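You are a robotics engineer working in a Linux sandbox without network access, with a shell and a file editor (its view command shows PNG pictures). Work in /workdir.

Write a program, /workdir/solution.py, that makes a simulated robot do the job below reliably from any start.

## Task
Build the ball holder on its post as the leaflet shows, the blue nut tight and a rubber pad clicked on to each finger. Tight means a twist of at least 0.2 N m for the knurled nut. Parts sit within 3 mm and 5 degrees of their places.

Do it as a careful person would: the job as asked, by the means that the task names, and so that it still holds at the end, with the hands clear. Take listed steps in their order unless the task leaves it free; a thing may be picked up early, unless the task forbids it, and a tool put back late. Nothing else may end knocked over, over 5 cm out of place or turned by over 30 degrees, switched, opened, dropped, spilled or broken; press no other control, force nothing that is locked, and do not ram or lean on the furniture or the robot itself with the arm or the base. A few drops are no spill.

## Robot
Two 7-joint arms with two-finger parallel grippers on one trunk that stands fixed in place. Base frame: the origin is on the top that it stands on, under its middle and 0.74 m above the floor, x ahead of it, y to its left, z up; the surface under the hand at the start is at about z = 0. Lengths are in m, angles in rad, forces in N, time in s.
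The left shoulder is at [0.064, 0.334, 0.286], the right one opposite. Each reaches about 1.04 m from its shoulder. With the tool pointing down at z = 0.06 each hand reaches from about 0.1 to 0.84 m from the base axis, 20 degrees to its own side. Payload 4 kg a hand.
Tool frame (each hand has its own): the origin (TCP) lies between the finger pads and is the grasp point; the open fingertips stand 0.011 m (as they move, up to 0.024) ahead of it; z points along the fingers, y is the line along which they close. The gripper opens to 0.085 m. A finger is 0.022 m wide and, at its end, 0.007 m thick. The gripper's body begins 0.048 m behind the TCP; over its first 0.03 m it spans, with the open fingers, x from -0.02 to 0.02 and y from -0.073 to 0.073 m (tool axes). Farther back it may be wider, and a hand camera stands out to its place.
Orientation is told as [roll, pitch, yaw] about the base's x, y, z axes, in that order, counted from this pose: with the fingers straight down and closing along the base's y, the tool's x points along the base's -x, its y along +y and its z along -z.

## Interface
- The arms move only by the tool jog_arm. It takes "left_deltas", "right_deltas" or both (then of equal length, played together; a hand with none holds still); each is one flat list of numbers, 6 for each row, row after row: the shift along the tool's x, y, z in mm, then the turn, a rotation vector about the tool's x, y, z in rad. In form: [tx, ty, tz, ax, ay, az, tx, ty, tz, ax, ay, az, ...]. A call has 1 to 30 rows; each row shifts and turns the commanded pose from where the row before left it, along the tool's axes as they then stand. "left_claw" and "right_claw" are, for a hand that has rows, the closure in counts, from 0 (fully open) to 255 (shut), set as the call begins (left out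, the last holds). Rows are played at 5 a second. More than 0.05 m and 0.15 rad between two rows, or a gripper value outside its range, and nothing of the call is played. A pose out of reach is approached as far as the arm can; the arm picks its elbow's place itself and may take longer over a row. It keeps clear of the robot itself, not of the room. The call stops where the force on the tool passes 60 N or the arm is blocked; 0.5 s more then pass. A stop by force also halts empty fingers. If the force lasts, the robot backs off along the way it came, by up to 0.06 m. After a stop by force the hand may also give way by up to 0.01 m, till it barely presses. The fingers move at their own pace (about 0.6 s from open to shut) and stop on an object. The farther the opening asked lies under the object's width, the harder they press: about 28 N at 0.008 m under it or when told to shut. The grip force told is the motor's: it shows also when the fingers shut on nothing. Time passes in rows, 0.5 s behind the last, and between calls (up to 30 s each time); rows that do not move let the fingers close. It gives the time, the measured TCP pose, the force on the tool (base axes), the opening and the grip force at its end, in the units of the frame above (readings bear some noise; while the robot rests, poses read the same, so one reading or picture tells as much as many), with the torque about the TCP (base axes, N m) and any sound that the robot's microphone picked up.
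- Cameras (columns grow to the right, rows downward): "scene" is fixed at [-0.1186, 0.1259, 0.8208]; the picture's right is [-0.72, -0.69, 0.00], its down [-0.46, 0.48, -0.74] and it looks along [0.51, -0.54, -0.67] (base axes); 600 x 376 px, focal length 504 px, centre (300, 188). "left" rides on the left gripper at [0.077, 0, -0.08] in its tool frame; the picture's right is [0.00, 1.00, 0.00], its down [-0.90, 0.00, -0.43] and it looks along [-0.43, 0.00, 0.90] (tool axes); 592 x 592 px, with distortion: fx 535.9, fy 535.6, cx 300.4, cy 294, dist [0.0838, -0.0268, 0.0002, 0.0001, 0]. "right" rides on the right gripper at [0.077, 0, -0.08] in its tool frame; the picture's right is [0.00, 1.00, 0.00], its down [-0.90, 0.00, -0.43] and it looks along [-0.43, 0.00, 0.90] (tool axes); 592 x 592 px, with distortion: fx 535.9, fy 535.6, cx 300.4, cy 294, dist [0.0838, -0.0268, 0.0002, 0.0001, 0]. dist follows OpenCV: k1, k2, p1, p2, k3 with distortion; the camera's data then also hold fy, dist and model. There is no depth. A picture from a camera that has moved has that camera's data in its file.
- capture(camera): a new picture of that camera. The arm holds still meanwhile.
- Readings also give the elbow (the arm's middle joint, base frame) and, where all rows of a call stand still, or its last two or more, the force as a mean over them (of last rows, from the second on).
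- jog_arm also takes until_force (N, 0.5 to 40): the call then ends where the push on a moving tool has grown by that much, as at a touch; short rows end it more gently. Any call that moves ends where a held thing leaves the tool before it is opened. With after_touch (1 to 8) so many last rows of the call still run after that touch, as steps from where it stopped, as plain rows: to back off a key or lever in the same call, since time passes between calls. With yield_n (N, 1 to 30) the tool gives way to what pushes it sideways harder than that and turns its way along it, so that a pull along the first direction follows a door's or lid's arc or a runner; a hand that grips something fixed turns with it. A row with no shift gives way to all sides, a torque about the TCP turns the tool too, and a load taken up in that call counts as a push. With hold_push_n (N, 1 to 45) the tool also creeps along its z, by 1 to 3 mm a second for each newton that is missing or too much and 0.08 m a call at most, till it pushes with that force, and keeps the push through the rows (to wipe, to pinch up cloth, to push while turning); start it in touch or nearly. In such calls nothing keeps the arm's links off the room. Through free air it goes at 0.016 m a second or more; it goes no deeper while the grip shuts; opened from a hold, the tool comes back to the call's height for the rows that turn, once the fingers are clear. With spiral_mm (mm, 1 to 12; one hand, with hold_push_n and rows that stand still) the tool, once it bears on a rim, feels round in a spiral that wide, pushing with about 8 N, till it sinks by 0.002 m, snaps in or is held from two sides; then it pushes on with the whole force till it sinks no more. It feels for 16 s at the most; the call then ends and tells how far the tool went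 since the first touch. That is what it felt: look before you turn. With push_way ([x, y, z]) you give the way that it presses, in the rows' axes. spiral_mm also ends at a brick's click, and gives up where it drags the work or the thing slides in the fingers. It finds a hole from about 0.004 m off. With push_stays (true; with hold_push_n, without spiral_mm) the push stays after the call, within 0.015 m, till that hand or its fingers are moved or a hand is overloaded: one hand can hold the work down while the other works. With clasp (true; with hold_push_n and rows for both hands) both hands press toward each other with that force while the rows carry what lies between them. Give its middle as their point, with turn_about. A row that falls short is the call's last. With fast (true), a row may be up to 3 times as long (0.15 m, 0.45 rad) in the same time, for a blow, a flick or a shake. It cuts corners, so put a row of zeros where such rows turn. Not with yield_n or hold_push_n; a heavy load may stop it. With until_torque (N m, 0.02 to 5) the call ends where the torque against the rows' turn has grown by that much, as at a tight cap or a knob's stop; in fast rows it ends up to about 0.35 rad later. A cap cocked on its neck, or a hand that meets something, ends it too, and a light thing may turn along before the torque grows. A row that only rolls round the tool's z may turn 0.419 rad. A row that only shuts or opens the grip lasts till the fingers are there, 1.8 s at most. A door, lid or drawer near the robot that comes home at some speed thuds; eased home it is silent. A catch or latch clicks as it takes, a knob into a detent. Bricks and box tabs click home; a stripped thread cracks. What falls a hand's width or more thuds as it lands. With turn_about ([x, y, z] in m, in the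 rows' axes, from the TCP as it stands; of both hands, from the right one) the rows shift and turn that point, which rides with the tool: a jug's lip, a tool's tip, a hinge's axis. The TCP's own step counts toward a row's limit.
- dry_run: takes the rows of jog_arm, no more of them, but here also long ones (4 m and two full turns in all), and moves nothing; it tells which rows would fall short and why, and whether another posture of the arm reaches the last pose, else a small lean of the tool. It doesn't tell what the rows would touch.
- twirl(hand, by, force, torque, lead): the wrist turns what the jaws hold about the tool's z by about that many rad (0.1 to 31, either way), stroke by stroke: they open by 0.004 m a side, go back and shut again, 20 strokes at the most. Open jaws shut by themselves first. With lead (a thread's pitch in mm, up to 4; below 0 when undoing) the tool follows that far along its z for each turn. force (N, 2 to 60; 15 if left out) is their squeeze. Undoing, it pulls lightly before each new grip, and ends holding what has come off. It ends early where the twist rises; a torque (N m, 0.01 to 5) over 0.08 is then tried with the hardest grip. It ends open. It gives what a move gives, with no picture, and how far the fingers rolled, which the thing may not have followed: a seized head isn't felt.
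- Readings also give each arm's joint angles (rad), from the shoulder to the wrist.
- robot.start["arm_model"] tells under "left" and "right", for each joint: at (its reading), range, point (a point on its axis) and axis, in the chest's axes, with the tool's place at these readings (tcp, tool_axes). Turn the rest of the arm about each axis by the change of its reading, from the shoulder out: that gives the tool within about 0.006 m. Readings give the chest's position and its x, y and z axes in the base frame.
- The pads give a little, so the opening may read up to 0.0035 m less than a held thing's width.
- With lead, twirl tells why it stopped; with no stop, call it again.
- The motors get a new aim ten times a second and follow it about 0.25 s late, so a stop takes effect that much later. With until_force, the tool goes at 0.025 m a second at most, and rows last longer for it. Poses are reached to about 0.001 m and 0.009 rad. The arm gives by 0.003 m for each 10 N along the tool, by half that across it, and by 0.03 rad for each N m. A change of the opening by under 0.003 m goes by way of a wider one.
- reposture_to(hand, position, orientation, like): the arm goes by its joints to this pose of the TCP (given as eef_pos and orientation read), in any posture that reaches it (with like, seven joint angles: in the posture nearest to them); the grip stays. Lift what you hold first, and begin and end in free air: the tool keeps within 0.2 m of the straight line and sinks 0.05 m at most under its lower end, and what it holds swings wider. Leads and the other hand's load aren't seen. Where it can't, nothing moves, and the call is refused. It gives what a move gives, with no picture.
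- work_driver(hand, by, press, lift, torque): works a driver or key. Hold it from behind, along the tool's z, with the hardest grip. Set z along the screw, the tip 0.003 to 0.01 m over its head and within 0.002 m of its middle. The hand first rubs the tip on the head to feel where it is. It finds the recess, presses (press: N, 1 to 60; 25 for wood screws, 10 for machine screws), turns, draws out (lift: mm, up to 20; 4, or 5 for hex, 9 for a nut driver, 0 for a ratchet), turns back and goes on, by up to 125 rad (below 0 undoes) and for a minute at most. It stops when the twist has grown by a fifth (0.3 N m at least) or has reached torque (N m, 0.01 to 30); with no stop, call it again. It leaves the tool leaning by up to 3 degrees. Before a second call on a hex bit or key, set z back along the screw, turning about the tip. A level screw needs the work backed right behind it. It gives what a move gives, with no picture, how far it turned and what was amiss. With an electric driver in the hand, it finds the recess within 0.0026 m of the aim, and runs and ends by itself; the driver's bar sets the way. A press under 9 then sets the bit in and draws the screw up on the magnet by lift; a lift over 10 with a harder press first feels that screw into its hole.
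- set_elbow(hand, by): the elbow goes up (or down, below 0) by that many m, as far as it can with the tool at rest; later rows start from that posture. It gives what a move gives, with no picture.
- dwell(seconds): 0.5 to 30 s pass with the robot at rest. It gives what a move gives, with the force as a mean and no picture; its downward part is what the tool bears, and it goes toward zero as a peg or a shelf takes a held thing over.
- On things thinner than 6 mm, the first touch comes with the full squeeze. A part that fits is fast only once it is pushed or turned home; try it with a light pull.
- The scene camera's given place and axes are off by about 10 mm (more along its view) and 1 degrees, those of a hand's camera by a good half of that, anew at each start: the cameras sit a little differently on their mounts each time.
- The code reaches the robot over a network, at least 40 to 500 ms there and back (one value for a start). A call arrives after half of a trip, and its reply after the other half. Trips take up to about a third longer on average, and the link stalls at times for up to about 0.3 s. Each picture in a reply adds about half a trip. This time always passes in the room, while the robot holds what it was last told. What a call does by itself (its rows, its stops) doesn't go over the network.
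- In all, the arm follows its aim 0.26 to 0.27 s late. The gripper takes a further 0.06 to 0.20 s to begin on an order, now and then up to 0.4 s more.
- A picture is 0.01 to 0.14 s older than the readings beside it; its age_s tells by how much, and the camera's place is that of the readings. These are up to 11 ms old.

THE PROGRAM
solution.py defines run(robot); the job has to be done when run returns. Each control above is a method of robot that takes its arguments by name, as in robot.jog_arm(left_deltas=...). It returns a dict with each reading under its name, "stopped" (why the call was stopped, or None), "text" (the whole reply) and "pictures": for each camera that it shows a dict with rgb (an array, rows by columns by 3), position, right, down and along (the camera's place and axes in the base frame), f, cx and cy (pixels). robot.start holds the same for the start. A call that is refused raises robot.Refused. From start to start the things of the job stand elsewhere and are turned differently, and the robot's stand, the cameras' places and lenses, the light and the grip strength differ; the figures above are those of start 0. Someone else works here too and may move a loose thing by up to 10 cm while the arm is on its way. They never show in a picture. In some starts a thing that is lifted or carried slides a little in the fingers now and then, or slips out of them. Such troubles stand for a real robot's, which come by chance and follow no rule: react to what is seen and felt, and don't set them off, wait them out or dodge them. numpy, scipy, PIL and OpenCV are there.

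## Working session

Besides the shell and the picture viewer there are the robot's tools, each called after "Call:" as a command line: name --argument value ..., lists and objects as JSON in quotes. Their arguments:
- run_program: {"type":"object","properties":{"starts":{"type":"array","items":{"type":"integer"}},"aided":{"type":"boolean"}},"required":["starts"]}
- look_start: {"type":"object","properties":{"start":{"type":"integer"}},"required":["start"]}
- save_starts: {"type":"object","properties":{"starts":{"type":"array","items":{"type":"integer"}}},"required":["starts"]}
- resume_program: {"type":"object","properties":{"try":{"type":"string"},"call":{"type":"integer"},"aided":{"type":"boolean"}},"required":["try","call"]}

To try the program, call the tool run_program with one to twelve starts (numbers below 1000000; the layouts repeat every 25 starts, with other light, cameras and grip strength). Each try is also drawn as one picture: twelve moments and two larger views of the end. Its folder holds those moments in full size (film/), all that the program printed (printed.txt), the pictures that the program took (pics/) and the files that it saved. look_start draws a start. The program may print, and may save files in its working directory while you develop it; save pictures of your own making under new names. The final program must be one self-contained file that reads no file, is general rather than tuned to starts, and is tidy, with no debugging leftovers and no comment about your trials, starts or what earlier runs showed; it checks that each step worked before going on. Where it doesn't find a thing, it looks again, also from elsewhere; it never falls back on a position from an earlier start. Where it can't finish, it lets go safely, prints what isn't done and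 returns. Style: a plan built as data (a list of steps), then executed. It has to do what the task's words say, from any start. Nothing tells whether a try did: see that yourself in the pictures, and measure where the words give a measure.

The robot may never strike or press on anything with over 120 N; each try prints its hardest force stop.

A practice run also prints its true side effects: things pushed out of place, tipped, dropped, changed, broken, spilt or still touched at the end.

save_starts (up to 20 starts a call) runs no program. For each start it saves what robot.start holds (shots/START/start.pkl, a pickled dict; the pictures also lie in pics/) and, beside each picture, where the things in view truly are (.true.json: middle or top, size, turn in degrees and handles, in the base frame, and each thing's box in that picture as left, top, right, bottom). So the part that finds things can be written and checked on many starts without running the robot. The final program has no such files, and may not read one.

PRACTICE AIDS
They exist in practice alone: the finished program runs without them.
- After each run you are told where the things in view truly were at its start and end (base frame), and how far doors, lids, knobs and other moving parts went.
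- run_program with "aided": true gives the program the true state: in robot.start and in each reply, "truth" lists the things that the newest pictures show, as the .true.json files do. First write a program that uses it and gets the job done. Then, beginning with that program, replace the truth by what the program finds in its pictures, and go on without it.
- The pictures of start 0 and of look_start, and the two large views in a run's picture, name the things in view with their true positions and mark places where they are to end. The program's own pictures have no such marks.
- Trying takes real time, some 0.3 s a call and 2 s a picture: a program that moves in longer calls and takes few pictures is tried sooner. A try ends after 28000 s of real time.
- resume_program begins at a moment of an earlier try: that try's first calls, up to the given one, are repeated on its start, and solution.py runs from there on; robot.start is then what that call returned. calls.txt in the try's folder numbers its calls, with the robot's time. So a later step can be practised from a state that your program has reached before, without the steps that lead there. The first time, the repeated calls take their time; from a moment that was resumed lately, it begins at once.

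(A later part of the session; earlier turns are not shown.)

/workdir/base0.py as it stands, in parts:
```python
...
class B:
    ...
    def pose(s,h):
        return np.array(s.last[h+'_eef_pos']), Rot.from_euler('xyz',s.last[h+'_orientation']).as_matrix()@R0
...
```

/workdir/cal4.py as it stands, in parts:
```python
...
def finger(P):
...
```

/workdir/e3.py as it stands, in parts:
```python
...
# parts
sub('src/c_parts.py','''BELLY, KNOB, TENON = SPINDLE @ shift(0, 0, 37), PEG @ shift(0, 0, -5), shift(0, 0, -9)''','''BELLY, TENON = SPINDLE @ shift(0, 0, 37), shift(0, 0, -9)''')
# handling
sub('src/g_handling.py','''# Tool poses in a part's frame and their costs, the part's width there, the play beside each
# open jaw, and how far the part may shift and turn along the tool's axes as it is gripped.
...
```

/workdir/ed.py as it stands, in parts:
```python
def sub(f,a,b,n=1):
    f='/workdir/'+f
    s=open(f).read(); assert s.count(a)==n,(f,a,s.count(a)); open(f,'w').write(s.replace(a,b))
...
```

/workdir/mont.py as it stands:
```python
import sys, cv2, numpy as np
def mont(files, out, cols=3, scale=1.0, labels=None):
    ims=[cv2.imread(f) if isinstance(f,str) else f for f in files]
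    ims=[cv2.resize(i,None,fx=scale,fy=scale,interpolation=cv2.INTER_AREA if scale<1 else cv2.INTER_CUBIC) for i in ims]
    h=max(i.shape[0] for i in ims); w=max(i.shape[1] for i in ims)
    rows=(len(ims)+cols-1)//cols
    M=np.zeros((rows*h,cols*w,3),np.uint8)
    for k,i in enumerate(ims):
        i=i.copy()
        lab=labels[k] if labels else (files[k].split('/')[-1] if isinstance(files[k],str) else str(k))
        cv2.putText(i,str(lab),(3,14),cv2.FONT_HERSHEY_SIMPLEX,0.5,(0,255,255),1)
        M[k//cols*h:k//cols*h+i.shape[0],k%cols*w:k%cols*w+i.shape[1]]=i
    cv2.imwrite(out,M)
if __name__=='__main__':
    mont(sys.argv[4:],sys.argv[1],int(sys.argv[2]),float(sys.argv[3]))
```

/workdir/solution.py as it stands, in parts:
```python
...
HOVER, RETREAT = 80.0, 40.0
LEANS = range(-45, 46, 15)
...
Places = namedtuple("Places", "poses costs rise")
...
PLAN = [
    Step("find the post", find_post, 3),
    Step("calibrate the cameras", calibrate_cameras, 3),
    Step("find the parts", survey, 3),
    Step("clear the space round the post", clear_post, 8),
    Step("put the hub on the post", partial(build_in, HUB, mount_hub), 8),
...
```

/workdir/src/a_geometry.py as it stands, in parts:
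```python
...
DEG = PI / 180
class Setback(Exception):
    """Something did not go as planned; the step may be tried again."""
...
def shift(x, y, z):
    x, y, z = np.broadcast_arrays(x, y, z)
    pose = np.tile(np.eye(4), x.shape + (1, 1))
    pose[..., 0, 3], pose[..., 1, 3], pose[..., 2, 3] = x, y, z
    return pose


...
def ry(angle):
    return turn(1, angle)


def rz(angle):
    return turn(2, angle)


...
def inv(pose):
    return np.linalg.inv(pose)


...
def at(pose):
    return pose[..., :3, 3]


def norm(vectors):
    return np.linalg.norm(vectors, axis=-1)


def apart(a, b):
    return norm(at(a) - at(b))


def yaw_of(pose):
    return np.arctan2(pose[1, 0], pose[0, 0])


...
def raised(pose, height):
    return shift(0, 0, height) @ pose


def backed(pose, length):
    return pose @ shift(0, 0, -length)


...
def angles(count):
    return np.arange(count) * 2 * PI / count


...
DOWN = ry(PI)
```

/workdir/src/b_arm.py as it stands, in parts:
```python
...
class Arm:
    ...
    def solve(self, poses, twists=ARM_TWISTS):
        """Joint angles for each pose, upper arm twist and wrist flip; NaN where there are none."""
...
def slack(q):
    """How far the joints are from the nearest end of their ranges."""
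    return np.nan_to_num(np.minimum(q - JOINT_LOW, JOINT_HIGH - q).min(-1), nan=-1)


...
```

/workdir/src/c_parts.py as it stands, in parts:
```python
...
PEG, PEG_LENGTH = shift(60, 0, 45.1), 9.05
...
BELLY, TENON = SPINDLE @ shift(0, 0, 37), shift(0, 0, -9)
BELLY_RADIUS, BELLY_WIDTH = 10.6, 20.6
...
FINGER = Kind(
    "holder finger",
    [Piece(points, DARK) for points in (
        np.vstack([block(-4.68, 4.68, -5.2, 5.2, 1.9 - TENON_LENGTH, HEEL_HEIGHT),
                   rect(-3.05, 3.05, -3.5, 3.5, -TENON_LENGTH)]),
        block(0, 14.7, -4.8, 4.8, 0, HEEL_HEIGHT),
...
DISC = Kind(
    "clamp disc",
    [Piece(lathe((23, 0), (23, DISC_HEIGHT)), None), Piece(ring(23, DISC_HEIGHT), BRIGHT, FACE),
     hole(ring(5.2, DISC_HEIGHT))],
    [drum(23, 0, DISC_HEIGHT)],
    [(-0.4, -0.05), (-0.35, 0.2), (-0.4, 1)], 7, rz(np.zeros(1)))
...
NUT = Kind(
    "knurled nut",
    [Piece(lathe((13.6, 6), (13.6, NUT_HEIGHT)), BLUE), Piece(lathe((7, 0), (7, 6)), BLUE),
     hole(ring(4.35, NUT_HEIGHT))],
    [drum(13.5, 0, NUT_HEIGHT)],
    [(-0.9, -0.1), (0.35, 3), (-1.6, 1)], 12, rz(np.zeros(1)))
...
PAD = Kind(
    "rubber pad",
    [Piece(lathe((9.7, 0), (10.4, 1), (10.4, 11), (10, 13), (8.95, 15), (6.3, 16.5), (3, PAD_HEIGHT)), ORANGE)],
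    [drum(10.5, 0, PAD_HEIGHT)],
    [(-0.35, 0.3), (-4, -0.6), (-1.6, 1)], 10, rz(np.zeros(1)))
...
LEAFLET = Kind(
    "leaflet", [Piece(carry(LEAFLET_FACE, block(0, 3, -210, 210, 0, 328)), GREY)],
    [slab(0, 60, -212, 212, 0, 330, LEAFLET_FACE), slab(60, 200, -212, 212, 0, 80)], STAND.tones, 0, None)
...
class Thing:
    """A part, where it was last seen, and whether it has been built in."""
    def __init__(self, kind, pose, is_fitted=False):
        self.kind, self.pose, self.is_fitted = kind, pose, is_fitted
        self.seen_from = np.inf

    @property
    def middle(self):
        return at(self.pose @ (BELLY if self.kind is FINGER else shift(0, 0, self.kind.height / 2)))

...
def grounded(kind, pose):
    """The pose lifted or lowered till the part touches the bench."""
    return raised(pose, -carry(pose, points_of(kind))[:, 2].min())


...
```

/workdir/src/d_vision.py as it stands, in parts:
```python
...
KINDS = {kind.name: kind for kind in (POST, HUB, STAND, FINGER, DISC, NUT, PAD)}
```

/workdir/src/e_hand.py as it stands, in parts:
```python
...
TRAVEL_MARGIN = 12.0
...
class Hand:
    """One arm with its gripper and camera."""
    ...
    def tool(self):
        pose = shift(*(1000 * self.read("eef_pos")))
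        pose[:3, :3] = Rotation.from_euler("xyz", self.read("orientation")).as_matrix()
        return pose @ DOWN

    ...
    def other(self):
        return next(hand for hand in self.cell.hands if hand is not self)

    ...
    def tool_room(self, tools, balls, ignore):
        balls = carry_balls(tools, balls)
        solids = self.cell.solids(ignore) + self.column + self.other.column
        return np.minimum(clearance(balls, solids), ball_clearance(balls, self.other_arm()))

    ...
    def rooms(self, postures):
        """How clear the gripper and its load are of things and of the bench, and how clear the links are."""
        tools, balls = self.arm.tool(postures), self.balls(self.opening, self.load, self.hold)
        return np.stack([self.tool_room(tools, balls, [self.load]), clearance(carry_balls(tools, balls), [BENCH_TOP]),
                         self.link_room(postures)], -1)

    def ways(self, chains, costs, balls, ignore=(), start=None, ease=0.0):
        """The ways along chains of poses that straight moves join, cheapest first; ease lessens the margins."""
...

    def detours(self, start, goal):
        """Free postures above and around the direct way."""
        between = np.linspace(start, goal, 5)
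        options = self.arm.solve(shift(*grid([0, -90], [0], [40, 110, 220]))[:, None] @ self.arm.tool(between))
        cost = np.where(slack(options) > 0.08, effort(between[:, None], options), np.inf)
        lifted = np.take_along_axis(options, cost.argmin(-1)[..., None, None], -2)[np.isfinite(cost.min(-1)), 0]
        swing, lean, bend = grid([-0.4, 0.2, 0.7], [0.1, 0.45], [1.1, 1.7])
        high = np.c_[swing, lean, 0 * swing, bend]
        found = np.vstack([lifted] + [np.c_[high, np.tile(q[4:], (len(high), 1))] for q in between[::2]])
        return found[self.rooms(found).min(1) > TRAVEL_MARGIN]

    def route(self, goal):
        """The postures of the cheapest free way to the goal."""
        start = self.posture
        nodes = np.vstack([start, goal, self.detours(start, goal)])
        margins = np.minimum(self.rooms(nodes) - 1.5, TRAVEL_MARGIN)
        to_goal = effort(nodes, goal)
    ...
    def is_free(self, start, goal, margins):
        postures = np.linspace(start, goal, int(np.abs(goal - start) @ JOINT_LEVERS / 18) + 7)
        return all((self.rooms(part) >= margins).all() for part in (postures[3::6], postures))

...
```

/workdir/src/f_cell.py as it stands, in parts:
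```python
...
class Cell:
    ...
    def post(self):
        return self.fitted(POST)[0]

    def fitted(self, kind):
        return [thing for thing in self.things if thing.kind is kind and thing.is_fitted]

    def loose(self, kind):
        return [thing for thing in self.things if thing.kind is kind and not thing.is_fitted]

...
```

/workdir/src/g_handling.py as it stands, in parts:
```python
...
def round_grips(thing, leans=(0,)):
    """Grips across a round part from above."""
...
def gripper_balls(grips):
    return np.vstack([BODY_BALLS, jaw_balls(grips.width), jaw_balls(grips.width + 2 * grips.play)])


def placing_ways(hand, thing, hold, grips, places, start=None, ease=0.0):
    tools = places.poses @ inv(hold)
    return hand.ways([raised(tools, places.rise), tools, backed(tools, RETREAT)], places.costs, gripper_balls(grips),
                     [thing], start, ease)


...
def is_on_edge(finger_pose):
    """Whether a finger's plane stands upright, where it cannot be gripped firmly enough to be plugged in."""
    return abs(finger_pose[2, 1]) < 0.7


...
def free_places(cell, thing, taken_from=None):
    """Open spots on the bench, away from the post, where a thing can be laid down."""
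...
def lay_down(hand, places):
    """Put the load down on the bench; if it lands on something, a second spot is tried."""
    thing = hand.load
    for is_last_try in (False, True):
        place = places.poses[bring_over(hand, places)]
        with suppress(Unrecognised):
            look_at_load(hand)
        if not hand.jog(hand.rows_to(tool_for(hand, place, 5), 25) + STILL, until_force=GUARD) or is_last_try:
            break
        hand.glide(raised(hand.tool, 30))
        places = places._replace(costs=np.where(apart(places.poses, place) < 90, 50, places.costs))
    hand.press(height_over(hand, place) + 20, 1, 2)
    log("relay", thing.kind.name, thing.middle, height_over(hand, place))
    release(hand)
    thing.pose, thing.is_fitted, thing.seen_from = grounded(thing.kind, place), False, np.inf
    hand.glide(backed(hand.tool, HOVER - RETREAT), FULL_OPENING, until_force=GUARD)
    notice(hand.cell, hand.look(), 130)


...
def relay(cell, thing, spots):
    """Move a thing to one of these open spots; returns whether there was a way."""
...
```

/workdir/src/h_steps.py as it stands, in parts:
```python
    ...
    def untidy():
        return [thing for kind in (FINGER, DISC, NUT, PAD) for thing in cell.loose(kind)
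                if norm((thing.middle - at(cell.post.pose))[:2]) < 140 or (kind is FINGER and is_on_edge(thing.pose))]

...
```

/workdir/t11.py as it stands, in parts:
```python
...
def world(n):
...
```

```bash
cd /workdir/src; cat h_steps.py z_plan.py; cd ..; cat build.py dev.py t11.py t12.py L.sh
```

```text
# ---------------------------------------------------------------- the assembly steps

NUT_START, NUT_TORQUE, THREAD_PITCH = STUD_TOP - 2.5, 0.35, 1.25


def insert(hand, places, depth, force, short=2.0):
    """Lower the load into a seat that it enters from that depth above, till it is less than short from home.

    The places are the ways that it is tried in turn; the one that worked is returned.
    """
    for place in places:
        hand.settle(tool_for(hand, place, depth + 3), until_force=GUARD)
        hand.press(8, 0.6, 2.5)
        log("touch", height_over(hand, place) - depth)
        if height_over(hand, place) < depth - 3:
            hand.press(height_over(hand, place) + 7, 1, force)
            log("seat", height_over(hand, place), hand.has_heard_snap)
        if height_over(hand, place) > short:
            hand.feel_round(4, force)
            log("spiral", step_of(inv(place) @ hand.load.pose) * [1, 1, 1, 57, 57, 57], hand.has_heard_snap, (hand.cell.readings["stopped"] or "")[25:90])
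        if height_over(hand, place) < short:
            return place
        hand.glide(raised(hand.tool, depth + 8 - height_over(hand, place)), stride=5, until_force=20)
        look_at_load(hand)
    raise Setback(f"the {hand.load.kind.name} does not go in")


def leave_in(hand, place):
    """Let go of the load in its place; returns how it is then seen to sit."""
    hand.load.is_fitted, hand.load.pose = True, place
    return confirm(hand, release(hand))


def tidy(cell):
    """Move the small parts away that the built holder would overhang, and tip over the fingers that lie on edge."""
    def untidy():
        return [thing for kind in (FINGER, DISC, NUT, PAD) for thing in cell.loose(kind)
                if norm((thing.middle - at(cell.post.pose))[:2]) < 140 or (kind is FINGER and is_on_edge(thing.pose))]

    for _ in range(20):
        if not any(relay(cell, thing, free_places(cell, thing)) for thing in untidy()):
            break


def mount_hub(cell):
    places = Places(cell.post.pose @ shift(0, 0, COLLAR_TOP) @ rz(angles(6) + PI / 6), np.zeros(6), 75)
    hand = fetch(cell, HUB, round_grips, places)
    place = places.poses[bring_over(hand, places)]
    look_at_load(hand)
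    hand.settle(tool_for(hand, place, STUD_TOP - COLLAR_TOP + 4))
    place = insert(hand, place @ rz(np.array([0, 4, -4, 0, 30]) * DEG), HEX_TOP - COLLAR_TOP, 10)
    seen = leave_in(hand, place)
    cell.fitted(HUB)[0].pose = shift(*at(place)) @ rz(yaw_of(seen))


def heel_grips(finger):
    tools = shift(7, 0, 1) @ rz(np.array([PI, 0])) @ DOWN @ shift(0, 0, -tip_reach(10))
    return Grips(tools, np.array([0, 1]), 10.4, 2)


def socket_grips(finger):
    """Grips across the belly that close along the finger's plane, so that a push on the tenon cannot swing it."""
    grips = cross_grips(finger)
    steepness, skew = -grips.tools[:, 2, 2], np.abs(grips.tools[:, 1, 1])
    return grips._replace(costs=grips.costs + np.where((steepness > 0) & (skew < 0.4), 2 - 2 * steepness + 4 * skew, np.inf))


def socket_places(cell):
    sockets = [socket for socket in cell.fitted(HUB)[0].pose @ SOCKETS
               if all(apart(socket, finger.pose) > 15 for finger in cell.fitted(FINGER))]
    return Places(np.array(sockets), np.zeros(len(sockets)), 50)


def plug_in(hand, places):
    """Put the finger that the hand holds in one of the sockets."""
    place = places.poses[bring_over(hand, places)]
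    look_at_load(hand)
    log("skew", inv(hand.hold)[1, 1], "hub", err(hand.cell.fitted(HUB)[0]))
    insert(hand, place @ rz(np.array([0, 0, 2, -2]) * DEG), TENON_LENGTH, 5, 3.5)
    look_at_load(hand)
    if height_over(hand, place) > 6 or tilt_of(hand.load.pose) > 0.2:
        raise Setback("the finger has swung in the jaws")
    leave_in(hand, place @ SAG)


def vacate_socket(cell):
    """Move a finger on by its heel, from a socket that the next finger can be brought to."""
    places = socket_places(cell)
    for finger in cell.fitted(FINGER):
        cell.things.remove(finger)
        socket = Places((finger.pose @ inv(SAG))[None], np.zeros(1), places.rise)
        is_useful = any(np.isfinite(handy_places(cell, thing, socket_grips, socket).costs).any()
                        for thing in cell.loose(FINGER))
        cell.things.append(finger)
        if is_useful and can_take(cell, finger, heel_grips, places):
            return plug_in(take(cell, finger, heel_grips, places), places)
    raise Setback("no socket can be reached")


def mount_finger(cell):
    try:
        hand = fetch(cell, FINGER, socket_grips, socket_places(cell))
    except OutOfReach:
        vacate_socket(cell)
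        hand = fetch(cell, FINGER, socket_grips, socket_places(cell))
    plug_in(hand, socket_places(cell))


def stud_places(cell, height):
    return Places(levelled(cell.post.pose, height) @ rz(angles(24)), np.zeros(24), 130 - height)


def mount_disc(cell):
    places = stud_places(cell, DISC_SEAT)
    hand = fetch(cell, DISC, round_grips, places)
    place = places.poses[bring_over(hand, places)]
    look_at_load(hand)
    insert(hand, [place] * 3, STUD_TOP - DISC_SEAT, 12)
    leave_in(hand, place)


def twirl(hand):
    """Give the nut some turns; returns whether its twist rose to the torque asked for."""
    stopped = hand.order("twirl", hand=hand.side, by=20, torque=NUT_TORQUE, lead=THREAD_PITCH)
    log("twirl", stopped, at(hand.tool))
    hand.glide(backed(hand.tool, RETREAT), until_force=GUARD)
    return "torque" in (stopped or "")


def start_nut(cell):
    """Set the nut on the stud and turn it on to the thread."""
    places = stud_places(cell, NUT_START)
    hand = fetch(cell, NUT, round_grips, places)
    place = places.poses[bring_over(hand, places)]
    look_at_load(hand)
    insert(hand, [place] * 3, 2.5, 3, 1.2)
    nut, hand.load = hand.load, None
    nut.is_fitted, nut.pose = True, raised(place, -4)
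    twirl(hand)


def tighten_nut(cell):
    """Turn the nut till it is down on the disc and tight."""
    if not cell.fitted(NUT):
        start_nut(cell)
    nut, is_tight = cell.fitted(NUT)[0], False
    grips = round_grips(nut)
    for _ in range(7):
        nut.pose = levelled(nut.pose, max(confirm(cell.active, nut)[2, 3], NUT_SEAT))
        if is_tight and nut.pose[2, 3] < NUT_SEAT + 2:
            return
        tools = nut.pose @ grips.tools
        way = cheapest(hand.ways([backed(tools, RETREAT), tools], grips.costs, gripper_balls(grips), [nut, cell.post])
                       for hand in cell.workers)
        way.hand.travel(way.posture)
        way.hand.jog(STILL, grips.width + 2 * grips.play)
        way.hand.settle(tools[way.number], until_force=GUARD)
        is_tight = twirl(way.hand)
        nut.pose = levelled(nut.pose, max(nut.pose[2, 3] - 3, NUT_SEAT))
    raise Setback("the nut does not come tight on the disc")


def mount_pad(cell):
    bare = [finger for finger in cell.fitted(FINGER)
            if all(apart(finger.pose @ PEG, pad.pose) > 15 for pad in cell.fitted(PAD))]
    poses = np.array([shift(*at(finger.pose @ PEG)) @ rz(angles(12)) for finger in bare]).reshape(-1, 4, 4)
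    places = Places(poses, np.zeros(len(poses)), 35)
    hand = fetch(cell, PAD, round_grips, places)
    number = bring_over(hand, places)
    finger, view = bare[number // 12], look_at_load(hand)
    found = match(view, view.skyline([hand.load]), FINGER, finger.pose, SEAT_PLAY[FINGER.name], finger.pose)
    log("peg", found.support, found.seen, step_of(inv(finger.pose) @ found.pose) * [1, 1, 1, 57, 57, 57], err(Thing(FINGER, found.pose)))
    if found.support > 0.5:
        finger.pose = found.pose
    place = shift(*at(finger.pose @ PEG)) @ rz(yaw_of(poses[number]))
    hand.has_heard_snap = False
    insert(hand, [place] * 3, PEG_LENGTH, 15, 4)
    for force in (22, 30):
        if not hand.has_heard_snap:
            hand.press(12, 1, force)
            log("again", height_over(hand, place), hand.has_heard_snap)
    if not hand.has_heard_snap:
        raise Setback("the pad does not click on")
    leave_in(hand, place)


def inspect(cell, kind):
    """Look down on the holder and see that each part of a kind is in its place."""
    look_at(cell.workers, at(raised(cell.post.pose, 90)), 230)
    for thing in cell.fitted(kind):
        pose = confirm(cell.active, thing)
        if kind is FINGER:
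            thing.pose = pose


def build_in(kind, mount, cell):
    """Mount the parts of a kind one by one till all are seen in their places."""
    while len(cell.fitted(kind)) < WANTED[kind.name]:
        tidy(cell)
        mount(cell)
        snapshot(cell, kind.name)  # dev
    inspect(cell, kind)


def stand_clear(cell):
    hand = cell.active
    hand.travel(hand.rest)


# ---------------------------------------------------------------- the plan

Step = namedtuple("Step", "name action tries")

PLAN = [
    Step("find the post", find_post, 3),
    Step("calibrate the cameras", calibrate_cameras, 3),
    Step("find the parts", survey, 3),
    Step("clear the space round the post", tidy, 8),
    Step("put the hub on the post", partial(build_in, HUB, mount_hub), 8),
    Step("put the six fingers in the hub", partial(build_in, FINGER, mount_finger), 16),
    Step("put the disc on the fingers' heels", partial(build_in, DISC, mount_disc), 8),
    Step("screw the nut tight", tighten_nut, 8),
    Step("see that the fingers are clamped in their places", partial(inspect, kind=FINGER), 1),
    Step("click a pad on to each finger", partial(build_in, PAD, mount_pad), 16),
    Step("take the hands away", stand_clear, 3),
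]


def recover(cell):
    """Back the working hand off, put down what it holds, and look for what has gone missing."""
    hand = cell.active
    here = (at(hand.tool) - at(cell.post.pose))[:2] if cell.workers else None
    if hand.load:
        if hand.load.pose[2, 3] < 120:
            hand.glide(raised(hand.tool, 30), stride=5, until_force=20)
        lay_down(hand, with_drop(free_places(cell, hand.load, hand.taken_from)))
    else:
        hand.jog(STILL, hand.opening + 4)
        hand.glide(backed(hand.tool, RETREAT), until_force=GUARD)
    if cell.fitted(LEAFLET):
        search(cell, [here] + OVERVIEW, 420)


def carry_out(cell, step):
    """Try a step till it has worked; returns what stood in the way if it never did."""
    trouble = None
    for _ in range(step.tries):
        try:
            if trouble:
                recover(cell)
            step.action(cell)
            snapshot(cell, step.name)  # dev
            return None
        except (Setback, cell.robot.Refused) as setback:
            trouble = setback
            log("SETBACK", step.name, repr(setback))
    return trouble


def run(robot):
    cv2.setNumThreads(1)
    cell = Cell(robot)
    for number, step in enumerate(PLAN):
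        trouble = carry_out(cell, step)
        if trouble:
            print(f"Stopped, as {trouble}. Not done: {'; '.join(step.name for step in PLAN[number:])}.")
            return
    print("The ball holder is built.")
"""build.py dev [extra.py] | final"""
import glob,sys,re
s=''.join(open(f).read() for f in sorted(glob.glob('/workdir/src/*.py')))
if sys.argv[1]=='dev':
    for f in sys.argv[2:]: s+='\n\n'+open(f).read()
    s+=open('/workdir/dev.py').read()
else:
    s=''.join(l for l in s.splitlines(True) if not(l.strip().startswith('log(') or l.rstrip().endswith('# dev')))
compile(s,'solution.py','exec'); open('/workdir/solution.py','w').write(s); print(len(s.splitlines()),'lines')


# ---- dev only
import os, time, pickle, traceback
np.set_printoptions(precision=2, suppress=True, linewidth=200)
DEV = dict(calls=0, clock=0, views=[], last=None, t0=time.time())
def _fmt(a):
    if isinstance(a, (float, np.floating)): return '%.2f' % a
    if isinstance(a, (tuple, list)): return '(' + ', '.join(map(_fmt, a)) + ')'
    return str(a)
def log(*a):
    with open('log.txt', 'a') as f: f.write('[%d %.0f] ' % (DEV['calls'], DEV['clock']) + ' '.join(map(_fmt, a)) + '\n')
def record(hand, view):
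    r = DEV['last']; p = {k: v for k, v in r['pictures'][hand.side].items() if k != 'rgb'}
    with open('views.pkl', 'ab') as f:
        pickle.dump(dict(call=DEV['calls'], side=hand.side, pic=p, tool=hand.tool, mount=hand.mount, opening=hand.opening, mat=hand.mat,
                         truth=r.get('truth'), hold=hand.hold if hand.load else None, load=hand.load.kind.name if hand.load else None,
                         things=[(t.kind.name, t.pose, t.is_fitted) for t in hand.cell.things]), f)
def err(thing):
    t = DEV.get('truth') or []; t = t['things'] if isinstance(t, dict) else t
    pose = thing.pose; name = thing.kind.name
    c = carry(pose, [[31.85, 0, 17.5] if thing.kind is FINGER else [0, 0, points_of(thing.kind)[:, 2].max() / 2]])[0]
    t = [x for x in t if name in x['name'] and 'centre' in x]
    if not t: return 'E-'
    T = min(t, key=lambda x: norm(np.array(x['centre']) * 1000 - c))
    return 'E%s' % np.round(np.r_[c - np.array(T['centre']) * 1000, wrapped(yaw_of(pose) - T['yaw'] * DEG) / DEG if thing.kind in (FINGER, HUB) else 0, tilt_of(pose) / DEG - T['tilt']], 1)
def snapshot(cell, name):
    for_hand = lambda h: dict(mount=h.mount, rest=h.rest, mat=h.mat, load=h.load and cell.things.index(h.load), hold=h.hold, held_width=h.held_width, grips=getattr(h, 'grips', None) and tuple(h.grips))
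    state = dict(things=[dict(t.__dict__, kind=t.kind.name) for t in cell.things], hands=[for_hand(h) for h in cell.hands],
                 active=cell.hands.index(cell.active), workers=[cell.hands.index(h) for h in cell.workers], calls=DEV['calls'], name=name,
                 readings={k: v for k, v in cell.readings.items() if k != 'pictures'})
    pickle.dump(state, open('state_%d.pkl' % DEV['calls'], 'wb')); log('== snapshot', name)
def restore(robot, path):
    state = pickle.load(open(path, 'rb')); own = robot.start
    robot.start = pickle.load(open('/workdir/shots/0/start.pkl', 'rb')); cell = Cell(robot)
    cell.readings = own if 'left_eef_pos' in own else state['readings']
    for d in state['things']:
        t = Thing(None, None); t.__dict__.update(d); t.kind = KINDS.get(d['kind'], LEAFLET); cell.things.append(t)
    for h, d in zip(cell.hands, state['hands']):
        h.__dict__.update(d); h.load = None if d['load'] is None else cell.things[d['load']]
        if d.get('grips'): h.grips = Grips(*d['grips'])
    cell.active = cell.hands[state['active']]; cell.workers = [cell.hands[i] for i in state['workers']]; DEV['calls'] = state['calls']
    return cell, state['name']
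class Proxy:
    def __init__(s, r): s._r = r; s.start = r.start; s.Refused = r.Refused
    def __getattr__(s, name):
        f = getattr(s._r, name)
        def call(**k):
            DEV['calls'] += 1
            try: r = f(**k)
            except s.Refused as e:
                q = DEV['last'] and DEV['last'].get(k.get('hand', 'left') + '_joint angles')
                log('REFUSED', name, k.get('hand'), np.array(k.get('like', 0)), 'from', q, e); DEV['calls'] -= 1; raise
            DEV['last'] = r; DEV['truth'] = r.get('truth') or DEV.get('truth'); DEV['clock'] = r.get('clock', DEV['clock'])
            with open('trace.txt', 'a') as o:
                h = k.get('hand') or k.get('camera') or ('left' if 'left_deltas' in k else 'right')
                kk = {a: (np.reshape(b, (-1, 6)).sum(0).round(2).tolist() + [len(b) // 6] if a.endswith('deltas') else np.round(b, 3).tolist() if isinstance(b, list) else b) for a, b in k.items() if a not in ('like', 'hand')}
                o.write('[%d %.1f] %s %s' % (DEV['calls'], DEV['clock'], name, kk))
                if h + '_eef_pos' in r:
                    o.write(' -> %s w%.1f F%s M%s' % (np.array(r[h + '_eef_pos']) * 1000, r[h + '_width'] * 1000, r.get(h + '_mean force', r[h + '_wrist_force']), r[h + '_moment']))
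                    if 'like' in k: o.write(' dq%.2f' % np.abs(np.array(k['like']) - r[h + '_joint angles']).max())
                    o.write(' ' + ' | '.join(l for l in r['text'].split('\n') if l and not l.startswith(('left_', 'right_', 'chest', 'clock', 'truth')))[:400])
                o.write('\n')
            return r
        return call
_run = run
def run(robot):
    c0 = time.process_time()
    try: _run(Proxy(robot))
    except Exception:
        log(traceback.format_exc()); print(traceback.format_exc()[-600:])
    print('t', DEV['clock'], 'cpu %.0f' % (time.process_time() - c0), 'calls', DEV['calls'])
from lib import *
from fake import Fake
import lib
lib.record=lambda *a:None
def world(n):
    cell=Cell(Fake(n)); cell.things=[Thing(KINDS.get(k,LEAFLET),p,f) for k,p,f in pickle.load(open(f'world{n}.pkl','rb'))]
    for hand in cell.hands[::-1]:
        side = cell.post.pose[1, 3] - 430 * hand.arm.sign
        side = min(side, -330) if hand.side == "right" else max(side, 330)
        x, y, yaw = grid([200, 280, 360], side + hand.arm.sign * np.array([-40, 0, 60, 250]), angles(8))
        hand.rest = cheapest([hand.ways_to(shift(x, y, 400) @ rz(yaw) @ DOWN, np.abs(y - side) / 40)]).posture
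        hand.travel(hand.rest)
    cell.workers=[h for h in cell.hands if (slack(h.arm.solve(raised(cell.post.pose, 150) @ rz(angles(4)) @ DOWN)) > 0.15).any()]
    return cell
if __name__=='__main__':
  for n in (0,5,7,8,20,21):
    cell=world(n); hub=cell.loose(HUB)[0]; hub.pose=cell.post.pose@shift(0,0,34)@rz(PI/6); hub.is_fitted=True
    fs=cell.loose(FINGER); f=fs[0]
    for k,x in enumerate(fs[1:]): x.pose=hub.pose@SOCKETS[k]; x.is_fitted=True
    print('world',n,at(cell.post.pose))
    for side in (1,-1):
        T,roll,flip=grid(np.array([25,35,45,55])*DEG,np.array([0,12,22])*DEG,[0,PI])
        # roll toward the spindle's upper side
        tools=BELLY@rz(side*(PI/2+roll))@ry(-PI/2-T)@shift(-4,0,5.5-tip_reach(20))@rz(PI-flip)
        el=np.arcsin(-tools[:,2,2])/DEG
        g=Grips(tools,None,20.6,5,None)
        def best(pose,rise):
            out=''
            for h in cell.workers:
                TT=pose@tools
                ws=list(h.ways([raised(TT,rise),TT,backed(TT,40)],np.zeros(len(TT)),gripper_balls(g),[f]))
                out+='%s%2d '%(h.side[0],len({w.number for w in ws}))
            return out
        row=[]
        for k in range(6):
            for j,x in enumerate(fs[1:]): x.pose=hub.pose@SOCKETS[(k+1+j)%6]
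            row.append(best(hub.pose@SOCKETS[k],50))
        print(' side',side,'sockets',' | '.join(row))
        print('         stands ',' | '.join(best(s.pose@STAND_HOLES[1]@rz(a),55) for s in cell.loose(STAND) for a in (0,PI)))
  print(el.round())
# kinematic dry run of the whole plan, without vision
from t11 import *
import lib
EV=[]
def look(self): return None
Hand.look=look
def notice(cell,view,span=0):
    for t in cell.things: t.seen_from=1
lib.notice=notice; lib.measure_hold=lambda *a:None; lib.look_at_load=lambda h:V()
def jog(self,rows,opening=None,**g):
    r=self.cell.robot; r.r=dict(r.r); T=self.tool
    for row in rows: T=T@nudge(row)
    q=self.arm.solve(T,self.posture[2:3]); q=q[np.nan_to_num(effort(self.posture,q),nan=9).argmin()]
    assert slack(q)>0,q
    r.r[self.side+'_eef_pos']=at(T)/1000; r.r[self.side+'_orientation']=Rotation.from_matrix((T@DOWN)[:3,:3]).as_euler('xyz'); r.r[self.side+'_joint angles']=q
    if opening is not None: r.r[self.side+'_width']=(opening or W[0])/1000
    r.t+=len(rows)*0.2+0.7
    return self.order('jog_arm')
Hand.jog=jog; W=[0]
_g=lib.grasp
def grasp(hand,thing,goal,grips):
    W[0]=grips.width; _g(hand,thing,goal,grips); EV.append('%s:%s%d/%d'%(hand.side[0],thing.kind.name[-3:],grips.width,tilt_of(goal@DOWN)/DEG))
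lib.grasp=grasp
def insert(hand,probes,*a): hand.glide(tool_for(hand,probes[0])); EV.append('>%d '%(tilt_of(hand.tool@DOWN)/DEG)); hand.has_heard_snap=True; return probes[0]
def twirl(hand): hand.glide(backed(hand.tool,RETREAT)); EV.append('tw '); return True
lib.twirl=twirl
lib.insert=insert
lib.match=lambda view,sk,kind,pose,*a,**k: Match(pose,1,1)
class V:
    def skyline(s,*a): return None
Hand.look=lambda s:V()
if __name__=='__main__':
  for n in map(int,sys.argv[1:]):
    cell=world(n); t0=time.time(); EV.clear()
    try:
        for step in lib.PLAN[3:]: step.action(cell); EV.append('| ')
    except Setback as e: print('FAIL',step.name,repr(e))
    print(n,'cpu %.0f sim %.0f'%(time.time()-t0,cell.robot.t),''.join(EV))
#!/bin/bash
# L.sh run from to log|trace [width]
awk -v a=$2 -v b=$3 '{n=substr($1,2)+0} n>=a&&n<=b' /workdir/runs/$1/${4:-log}.txt | grep -v snapshot | sed 's/ [a-z]* joints allow[^|]*\]//; s/left_deltas\|right_deltas/d/; s/holder finger/fing/; s/the force on the tool changed.*/FORCE/; s/  */ /g' | cut -c1-${5:-200}
```

View /workdir/start0/pics/000_scene.png

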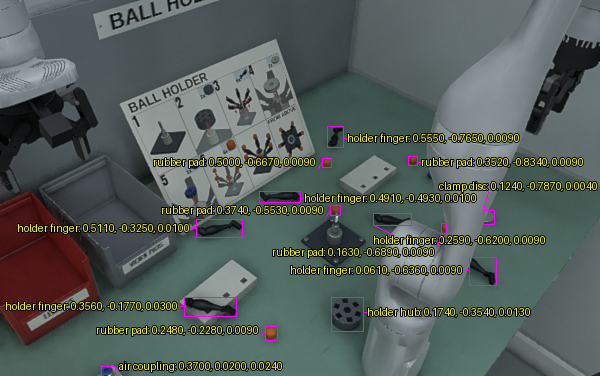

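```bash
cd /workdir; cat lib.py fake.py ed.py t21.py; ls runs | tail -20
```

```text
import glob,pickle,json,time,sys,os
def log(*a): pass
def err(*a): pass
def snapshot(*a): pass
for _f in sorted(glob.glob('/workdir/src/[a-z]_*.py')): exec(compile(open(_f).read(),_f,'exec'))
from mont import mont
np.set_printoptions(precision=2,suppress=True,linewidth=170)
def bgr(v,g=0.7): return (255*(v.rgb[...,::-1]/255.)**g).astype(np.uint8)
def over(v,items,s=1,crop=None,im=None):
    im=bgr(v) if im is None else im; Q=[]
    for kind,pose in items:
        sa=inv(v.pose)@pose; p,n,_=outline(v,kind,sa); Q.append(v.pixels(carry(sa,p)))
    Q=np.vstack(Q) if Q else np.zeros((0,2)); o=np.zeros(2,int)
    if crop is not None and len(Q):
        o=np.clip(Q.min(0)-crop,0,560).astype(int); e=np.clip(Q.max(0)+crop,30,600).astype(int); im=im[o[1]:e[1],o[0]:e[0]]
        if s>20: s=s/max(im.shape[:2])
    im=cv2.resize(im,None,fx=s,fy=s,interpolation=cv2.INTER_CUBIC)
    for q in Q:
        x,y=np.round((q-o+0.5)*s-0.5).astype(int)
        if 0<=x<im.shape[1] and 0<=y<im.shape[0]: im[y:y+1+(s>2),x:x+1+(s>2)]=(0,0,255)
    return im
def toolpose(r,h):
    T=shift(*(1000*np.array(r[h+'_eef_pos']))); T[:3,:3]=Rotation.from_euler('xyz',r[h+'_orientation']).as_matrix(); return T@DOWN
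def load_views(run):
    out=[]
    with open(f'/workdir/runs/{run}/views.pkl','rb') as f:
        while True:
            try: out.append(pickle.load(f))
            except EOFError: break
    for side in('left','right'):
        fs=sorted((f for f in glob.glob(f'/workdir/runs/{run}/pics/*_{side}.png') if not os.path.basename(f).startswith('000_')),key=lambda f:int(os.path.basename(f).split('_')[0]))
        ds=[d for d in out if d['side']==side]
        for d,f in zip(ds,fs[-len(ds):] if len(fs)>len(ds) else fs): d['file']=f
    return out
def mkview(d,mount=None,mat='own'):
    p=dict(d['pic']); p['rgb']=cv2.imread(d['file'])[...,::-1].copy()
    return View(p,d['tool']@(d['mount'] if mount is None else mount),carry(d['tool'],jaw_blocks(d['opening'])),d['mat'] if isinstance(mat,str) else mat)
def resid(v,kind,pose,sk=None,reach=2.5):
    sa=inv(v.pose)@pose; p,n,k=outline(v,kind,sa); q=v.pixels(carry(sa,p))
    sk=v.skyline() if sk is None else sk
    sh=v.holds(q,6)&(sample(sk,q[None])[0]<carry(pose,p)[:,2]+1.5); p,n,k,q=p[sh],n[sh],k[sh],q[sh]
    if not len(p): return p,q,n,k,np.zeros(0),np.zeros(0,bool)
    o,f=find_edges(v,q,n,np.array([kind.pieces[i].cue for i in k]),np.array([kind.pieces[i].role==HOLE for i in k]),reach)
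    return p,q,n,k,o,f
def show(v,kind,pose,size=500,pad=12,sk=None,g=0.6):
    p,q,n,k,o,f=resid(v,kind,pose,sk)
    Q=v.project(carry(pose,points_of(kind))); a=np.clip(Q.min(0)-pad,0,560).astype(int); e=np.clip(Q.max(0)+pad,30,592).astype(int)
    im=bgr(v,g)[a[1]:e[1],a[0]:e[0]]; s=size/max(im.shape[:2]); im=cv2.resize(im,None,fx=s,fy=s,interpolation=cv2.INTER_CUBIC)
    P=lambda x: tuple(int(round(c)) for c in (x-a+0.5)*s-0.5)
    for qi,ni,oi,fi in zip(q,n,o,f):
        if fi: cv2.line(im,P(qi),P(qi+ni*oi*4),(0,255,0) if abs(oi)<1.2 else (0,0,255),1)
        else: cv2.circle(im,P(qi),1,(255,0,255),-1)
    return im
def ov(d,s=1,g=0.55,extra=()):
    v=mkview(d); items=list(extra)
    items+=[(KINDS[n],p) for n,p,f in d['things'] if n in KINDS and n!='post' and v.holds(v.project(Thing(KINDS[n],p).middle[None]),-60).all()]
    return over(v,items,s,im=bgr(v,g))
def truths(d,name=''):
    t=d['truth']; t=t['things'] if isinstance(t,dict) else t
    return [x for x in t or [] if name in x['name']]
def ferr(d,pose):
    c=carry(pose,[[31.85,0,17.5]])[0]; T=min(truths(d,'holder finger'),key=lambda t:norm(np.array(t['centre'])*1000-c))
    return np.r_[c-np.array(T['centre'])*1000,wrapped(yaw_of(pose)-T['yaw']*DEG)/DEG,tilt_of(pose)/DEG-T['tilt']]
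def heldview(d,size=480):
    v=mkview(d); k=KINDS[d['load']]
    return over(v,[(k,d['tool']@d['hold'])],size/592,im=bgr(v,0.55))
def bycall(run): return {d['call']:d for d in load_views(run)}
def load_state(path):
    g=globals(); src=open('/workdir/dev.py').read()
    exec('DEV={}\ndef restore'+src.split('def restore')[1].split('class Proxy')[0],g)
    return g['restore'](type('R',(),dict(start={},Refused=Exception))(),path)[0]
def set_things(cell,d): cell.things=[Thing(KINDS.get(k,LEAFLET),p,f) for k,p,f in d['things']]
from lib import *
def record(*a): pass
class Fake:
    """kinematic stand-in without pictures"""
    class Refused(Exception): pass
    def __init__(s,n):
        s.start=pickle.load(open(f'shots/{n}/start.pkl','rb')); s.r=dict(s.start,text=''); s.t=0; s.n=0
    def capture(s,camera): return s.start
    def reposture_to(s,hand,position,orientation,like):
        s.t+=0.6+np.abs(np.array(like)-s.r[hand+'_joint angles']).max()/0.33; s.n+=1
        s.r=dict(s.r); s.r.update({hand+'_eef_pos':position,hand+'_orientation':orientation,hand+'_joint angles':like,'stopped':None}); return s.r
    def jog_arm(s,**k): s.r['stopped']=None; return s.r
def sub(f,a,b,n=1):
    f='/workdir/'+f
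    s=open(f).read(); assert s.count(a)==n,(f,a,s.count(a)); open(f,'w').write(s.replace(a,b))
def cut(f,a,b,new):
    f='/workdir/'+f
    s=open(f).read(); i=s.index(a); j=s.index(b,i) if b else len(s); open(f,'w').write(s[:i]+new+s[j:])
from lib import *
D=bycall('019_start2'); ks=sorted(D)
ims=[]
for k,h in ((183,183),(187,187),(187,205),(193,193),(193,205),(205,205)):
    v=mkview(D[k]); ims.append(show(v,FINGER,D[k]['tool']@D[h]['hold'],560,g=0.5))
mont(ims,'view/a.png',3,0.8)
008_start7
008_start8
009_start7
010_start7
011_start7
012_start7
013_start7
014_start7
015_start7
016_start7
017_start7
018_start0
018_start1
018_start2
018_start3
018_start4
018_start5
018_start6
018_start7
019_start2
```

```bash
cd /workdir; cat > e4.py <<'EOF'
from ed import *
sub('t12.py','''    for t in cell.things: t.seen_from=1
''','''    for t in cell.things:
        t.seen_from=1
        if t.kind is FINGER and not t.is_fitted and 0.3<abs(t.pose[2,1])<0.7:
            side=shift(10, 0, BELLY_RADIUS) @ ry(84.5 * DEG) @ rz(np.copysign(94 * DEG, t.pose[2, 1])) @ inv(BELLY)
            d=(t.pose@BELLY)[:2,2]; t.pose=shift(*t.middle[:2],0)@rz(np.arctan2(d[1],d[0]))@side
''')
sub('t12.py',"except Setback as e: print('FAIL',step.name,repr(e))","except Setback as e:\n        import traceback; print('FAIL',step.name,repr(e),[f.name for f in traceback.extract_tb(e.__traceback__)]); CELL=cell; TB=e.__traceback__")
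EOF
python e4.py; (python t12.py 0 > /tmp/a.txt 2>&1 &) ; cat > t25.py <<'EOF'
from t12 import *
_r=Hand.route
def route(self,goal):
    try: return _r(self,goal)
    except Setback:
        pickle.dump((self.side,self.posture,goal,self.opening,self.load and self.cell.things.index(self.load),self.hold,[(t.kind.name,t.pose,t.is_fitted) for t in self.cell.things],self.other.posture),open('/tmp/rf.pkl','wb'))
        print('route fail',self.side,self.posture,goal,at(self.tool),at(self.arm.tool(goal)),self.rooms(np.array([self.posture,goal])),len(self.detours(self.posture,goal)))
        raise
Hand.route=route
cell=world(int(sys.argv[1]))
for step in lib.PLAN[3:]: step.action(cell)
EOF
python t25.py 5 2>&1 | tail -22; sleep 20; cat /tmp/a.txt
```

```text
Traceback (most recent call last):
  File "/workdir/t25.py", line 11, in <module>
    for step in lib.PLAN[3:]: step.action(cell)
                              ~~~~~~~~~~~^^^^^^
  File "/workdir/src/h_steps.py", line 204, in build_in
    inspect(cell, kind)
    ~~~~~~~^^^^^^^^^^^^
  File "/workdir/src/h_steps.py", line 191, in inspect
    look_at(cell.workers, at(raised(cell.post.pose, 90)), 230)
    ~~~~~~~^^^^^^^^^^^^^^^^^^^^^^^^^^^^^^^^^^^^^^^^^^^^^^^^^^^
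  File "/workdir/src/f_cell.py", line 50, in look_at
    way.hand.travel(way.posture)
    ~~~~~~~~~~~~~~~^^^^^^^^^^^^^
  File "/workdir/src/e_hand.py", line 240, in travel
    for posture in self.route(goal):
                   ~~~~~~~~~~^^^^^^
  File "/workdir/t25.py", line 4, in route
    try: return _r(self,goal)
                ~~^^^^^^^^^^^
  File "/workdir/src/e_hand.py", line 211, in route
    raise Setback("no free way for the arm")
lib.Setback: no free way for the arm
0 cpu 68 sim 560 r:ger7/76r:ger20/2r:pad21/0r:pad21/15| r:hub58/45r:hub58/0>0 | r:ger20/15>86 r:ger20/9>85 r:ger20/9>85 r:ger20/38>69 r:ger20/27>66 r:ger10/1>0 r:ger20/14r:ger20/28>65 | r:isc45/0>0 | r:nut27/0>0 tw tw tw | | r:pad21/0>0 r:pad21/0>0 r:pad21/0>0 r:pad21/0>0 r:pad21/14r:pad21/0>0 r:pad21/30r:pad21/0>0 | | 
```

```bash
cd /workdir; cat > t26.py <<'EOF'
from t12 import *
side,q,goal,op,load,hold,things,oq=pickle.load(open('/tmp/rf.pkl','rb'))
cell=world(5); cell.things=[Thing(KINDS.get(k,LEAFLET),p,f) for k,p,f in things]
h=[x for x in cell.hands if x.side==side][0]
def put(h,q):
    T=h.arm.tool(q); r=cell.readings=dict(cell.readings); r[h.side+'_eef_pos']=at(T)/1000; r[h.side+'_orientation']=Rotation.from_matrix((T@DOWN)[:3,:3]).as_euler('xyz'); r[h.side+'_joint angles']=q
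put(h,q); put(h.other,oq); cell.active=h; cell.readings[side+'_width']=op/1000
print(side,q,goal,at(h.tool),at(h.arm.tool(goal)),h.rooms(np.array([q,goal])),len(h.detours(q,goal)),at(cell.post.pose),h.tool[:3,2])
nodes=np.vstack([q,goal,h.detours(q,goal)]); m=np.minimum(h.rooms(nodes)-1.5,TRAVEL_MARGIN)
for e in (0,1):
    print([int(h.is_free(nodes[e],nodes[k],m[[e,k]].min(0))) for k in range(len(nodes))])
EOF
python t26.py
```

```text
right [ 1.3   1.19 -0.7   1.51  1.34  1.91  1.42] [ 0.52  0.87 -0.7   1.1   0.27  1.71  2.53] [260.63  99.8  107.71] [344.76  37.67 213.81] [[20.39 40.   25.26]
 [40.   40.   32.  ]] 34 [315.  20.   0.] [ 0.85 -0.33 -0.41]
[1, 0, 1, 0, 0, 0, 0, 0, 0, 0, 0, 0, 0, 0, 0, 0, 0, 0, 0, 0, 0, 0, 0, 0, 0, 0, 0, 0, 0, 0, 0, 0, 0, 0, 0, 0]
[0, 1, 0, 1, 1, 1, 1, 1, 1, 1, 1, 1, 1, 1, 1, 1, 1, 1, 1, 1, 1, 1, 1, 1, 1, 1, 1, 1, 1, 1, 1, 1, 1, 1, 1, 1]
```

```bash
cd /workdir; cat > e5.py <<'EOF'
from ed import *
sub('src/e_hand.py','''    def detours(self, start, goal):
        """Free postures above and around the direct way."""
''','''    def detours(self, start, goal, scatter):
        """Free postures above and around the direct way, and that many scattered near each of its ends."""
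''')
sub('src/e_hand.py','''        found = np.vstack([lifted] + [np.c_[high, np.tile(q[4:], (len(high), 1))] for q in between[::2]])
        return found[self.rooms(found).min(1) > TRAVEL_MARGIN]

    def route(self, goal):
        """The postures of the cheapest free way to the goal."""
        start = self.posture
        nodes = np.vstack([start, goal, self.detours(start, goal)])
''','''        near = np.random.default_rng(0).normal(0, 0.25, (scatter, 7))
        found = np.vstack([lifted, start + near, goal + near]
                          + [np.c_[high, np.tile(q[4:], (len(high), 1))] for q in between[::2]])
        return found[(slack(found) > 0.05) & (self.rooms(found).min(1) > TRAVEL_MARGIN)]

    def route(self, goal, scatter=0):
        """The postures of the cheapest free way to the goal."""
        start = self.posture
        nodes = np.vstack([start, goal, self.detours(start, goal, scatter)])
''')
sub('src/e_hand.py','''        raise Setback("no free way for the arm")
''','''        if scatter:
            raise Setback("no free way for the arm")
        return self.route(goal, 60)
''')
sub('src/c_parts.py','''        self.seen_from = np.inf
''','''        self.seen_from, self.times_moved = np.inf, 0
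''')
sub('src/h_steps.py','''        return [thing for kind in (FINGER, DISC, NUT, PAD) for thing in cell.loose(kind)
                if norm((thing.middle - at(cell.post.pose))[:2]) < 140 or (kind is FINGER and is_on_edge(thing.pose))]

    for _ in range(20):
        if not any(relay(cell, thing, free_places(cell, thing)) for thing in untidy()):
            break
''','''        return [thing for kind in (FINGER, DISC, NUT, PAD) for thing in cell.loose(kind) if thing.times_moved < 4
                if norm((thing.middle - at(cell.post.pose))[:2]) < 140 or (kind is FINGER and is_on_edge(thing.pose))]

    for _ in range(20):
        if not any(relay(cell, thing, free_places(cell, thing)) for thing in untidy()):
            break
''')
sub('src/g_handling.py','''    thing.pose, thing.is_fitted, thing.seen_from = grounded(thing.kind, place), False, np.inf
''','''    thing.pose, thing.is_fitted, thing.seen_from = grounded(thing.kind, place), False, np.inf
    thing.times_moved += 1
''')
sub('t25.py','def route(self,goal):\n    try: return _r(self,goal)','def route(self,goal,*a):\n    try: return _r(self,goal,*a)')
EOF
python e5.py; (python t12.py 7 8 > /tmp/a.txt 2>&1 &) ; python t12.py 5 20 21; cat /tmp/a.txt
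```

```text
5 cpu 91 sim 530 r:ger20/16r:ger20/1r:nut27/0r:pad21/0r:pad21/0| r:hub58/29r:hub58/0>0 | r:ger20/4>80 r:ger20/39>69 l:ger20/17>72 l:ger20/23>78 l:ger20/27>65 r:ger20/15r:ger20/28>65 | r:isc45/29r:isc45/0>0 | r:nut27/0>0 tw tw tw | | r:pad21/0>0 r:pad21/0>0 r:pad21/0>0 r:pad21/0>0 r:pad21/0>0 r:pad21/0>0 | | 
20 cpu 139 sim 620 r:ger7/14r:ger20/31r:pad21/0r:pad21/15| r:hub58/0>0 | r:ger20/15>88 l:ger20/24>77 l:ger20/27>65 r:ger20/38>69 r:ger20/4r:ger20/28>65 r:ger10/1>0 r:ger20/35l:ger20/28>65 | l:isc45/14l:isc45/0>0 | r:nut27/0>0 tw tw tw | | r:pad21/0>0 r:pad21/0>0 r:pad21/0>0 l:pad21/0>0 r:pad21/0>0 r:pad21/15r:pad21/0>0 | | 
FAIL click a pad on to each finger OutOfReach('no rubber pad can be brought to its place') ['<module>', 'build_in', 'mount_pad', 'fetch']
21 cpu 76 sim 563 r:ger20/23r:ger20/19| r:hub58/0>0 | r:ger20/39>69 l:ger20/26>66 l:ger20/48>69 l:ger10/1>0 l:ger20/16l:ger20/28>65 l:ger10/1>0 r:ger20/39>69 r:ger10/1>0 r:ger20/15r:ger20/28>65 | r:isc45/0>0 | l:nut27/0>0 tw tw tw | | l:pad21/0>0 l:pad21/0>0 r:pad21/0>0 r:pad21/0>0 r:pad21/44l:pad21/0>0 
7 cpu 121 sim 607 r:ger20/26r:pad21/0r:pad21/0r:pad21/15| r:hub58/0>0 | r:ger20/7>80 l:ger20/24>77 r:ger20/23>77 r:ger20/38>69 r:ger10/1>0 r:ger20/15l:ger20/28>65 l:ger10/1>0 l:ger20/29l:ger20/28>65 | r:isc45/0>0 | l:nut27/0>0 tw tw tw | | l:pad21/0>0 l:pad21/0>0 r:pad21/0>0 r:pad21/0>0 r:pad21/0>0 r:pad21/30l:pad21/0>0 | | 
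8 cpu 53 sim 493 r:pad21/15| r:hub58/0>0 | r:ger20/44>80 r:ger20/37>72 r:ger20/23>77 r:ger20/24r:ger20/28>65 r:ger10/1>0 r:ger20/1r:ger20/28>65 r:ger10/1>0 r:ger20/38>77 | r:isc45/0>0 | r:nut27/44r:nut27/0>0 tw tw tw | | r:pad21/0>0 r:pad21/0>0 r:pad21/0>0 r:pad21/0>0 r:pad21/0>0 r:pad21/0>0 | | 
```

```bash
cd /workdir; cat > t27.py <<'EOF'
from t12 import *
cell=world(21)
try:
    for step in lib.PLAN[3:]: step.action(cell)
except Setback as e: print(e)
pickle.dump([(t.kind.name,t.pose,t.is_fitted) for t in cell.things],open('/tmp/w21.pkl','wb'))
print('post',at(cell.post.pose),[(t.kind.name,t.middle) for t in cell.things if not t.is_fitted], at(cell.fitted(LEAFLET)[0].pose),yaw_of(cell.fitted(LEAFLET)[0].pose))
t=cell.loose(PAD)[0]
g=round_grips(t,LEANS); T=t.pose@g.tools
for h in cell.workers:
    print(h.side,len(list(h.ways([backed(T,HOVER),T],g.costs,gripper_balls(g),[t]))), (slack(h.arm.solve(T))>0.1).any(1).sum(), np.sort(h.tool_room(T,gripper_balls(g),[t]))[-5:],np.sort(h.tool_room(backed(T,HOVER),gripper_balls(g),[t]))[-5:])
bare = [finger for finger in cell.fitted(FINGER) if all(apart(finger.pose @ PEG, pad.pose) > 15 for pad in cell.fitted(PAD))]
poses = np.array([shift(*at(finger.pose @ PEG)) @ rz(angles(12)) for finger in bare]).reshape(-1, 4, 4)
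print(at(poses[0]))
g=round_grips(t)
for h in cell.workers:
    T=poses@g.tools[0]
    print(h.side,len(list(placing_ways(h,t,inv(g.tools[0]),g,Places(poses,np.zeros(12),35)))),slack(h.arm.solve(raised(T,35))).max(1),slack(h.arm.solve(backed(T,40))).max(1),h.tool_room(T,gripper_balls(g),[t]))
EOF
python t27.py
```

```text
no rubber pad can be brought to its place
post [215.  20.   0.] [('finger stand', array([289.27, 235.25,   9.  ])), ('rubber pad', array([91.03, 11.25,  5.  ])), ('finger stand', array([ 307.41, -218.23,    9.  ]))] [457.5  -5.    0. ] -0.007142857142857144
right 0 142 [-15.19 -15.19 -14.87 -14.11 -13.43] [4.71 4.71 8.91 8.91 9.18]
left 0 132 [-15.19 -15.19 -14.87 -14.11 -13.43] [4.71 4.71 8.91 8.91 9.18]
[143.91  61.04 103.59]
right 67 [0.7  0.7  0.7  0.54 0.54 0.7  0.7  0.7  0.7  0.7  0.7  0.7 ] [0.71 0.71 0.71 0.52 0.52 0.71 0.71 0.71 0.71 0.71 0.71 0.71] [3.3  3.24 3.22 3.24 3.3  3.39 3.3  3.24 3.22 3.24 3.3  3.39]
left 54 [0.36 0.36 0.36 0.36 0.36 0.36 0.36 0.36 0.35 0.28 0.36 0.36] [0.37 0.37 0.37 0.37 0.37 0.37 0.37 0.37 0.36 0.26 0.37 0.37] [3.3  3.24 3.22 3.24 3.3  3.39 3.3  3.24 3.22 3.24 3.3  3.39]
```

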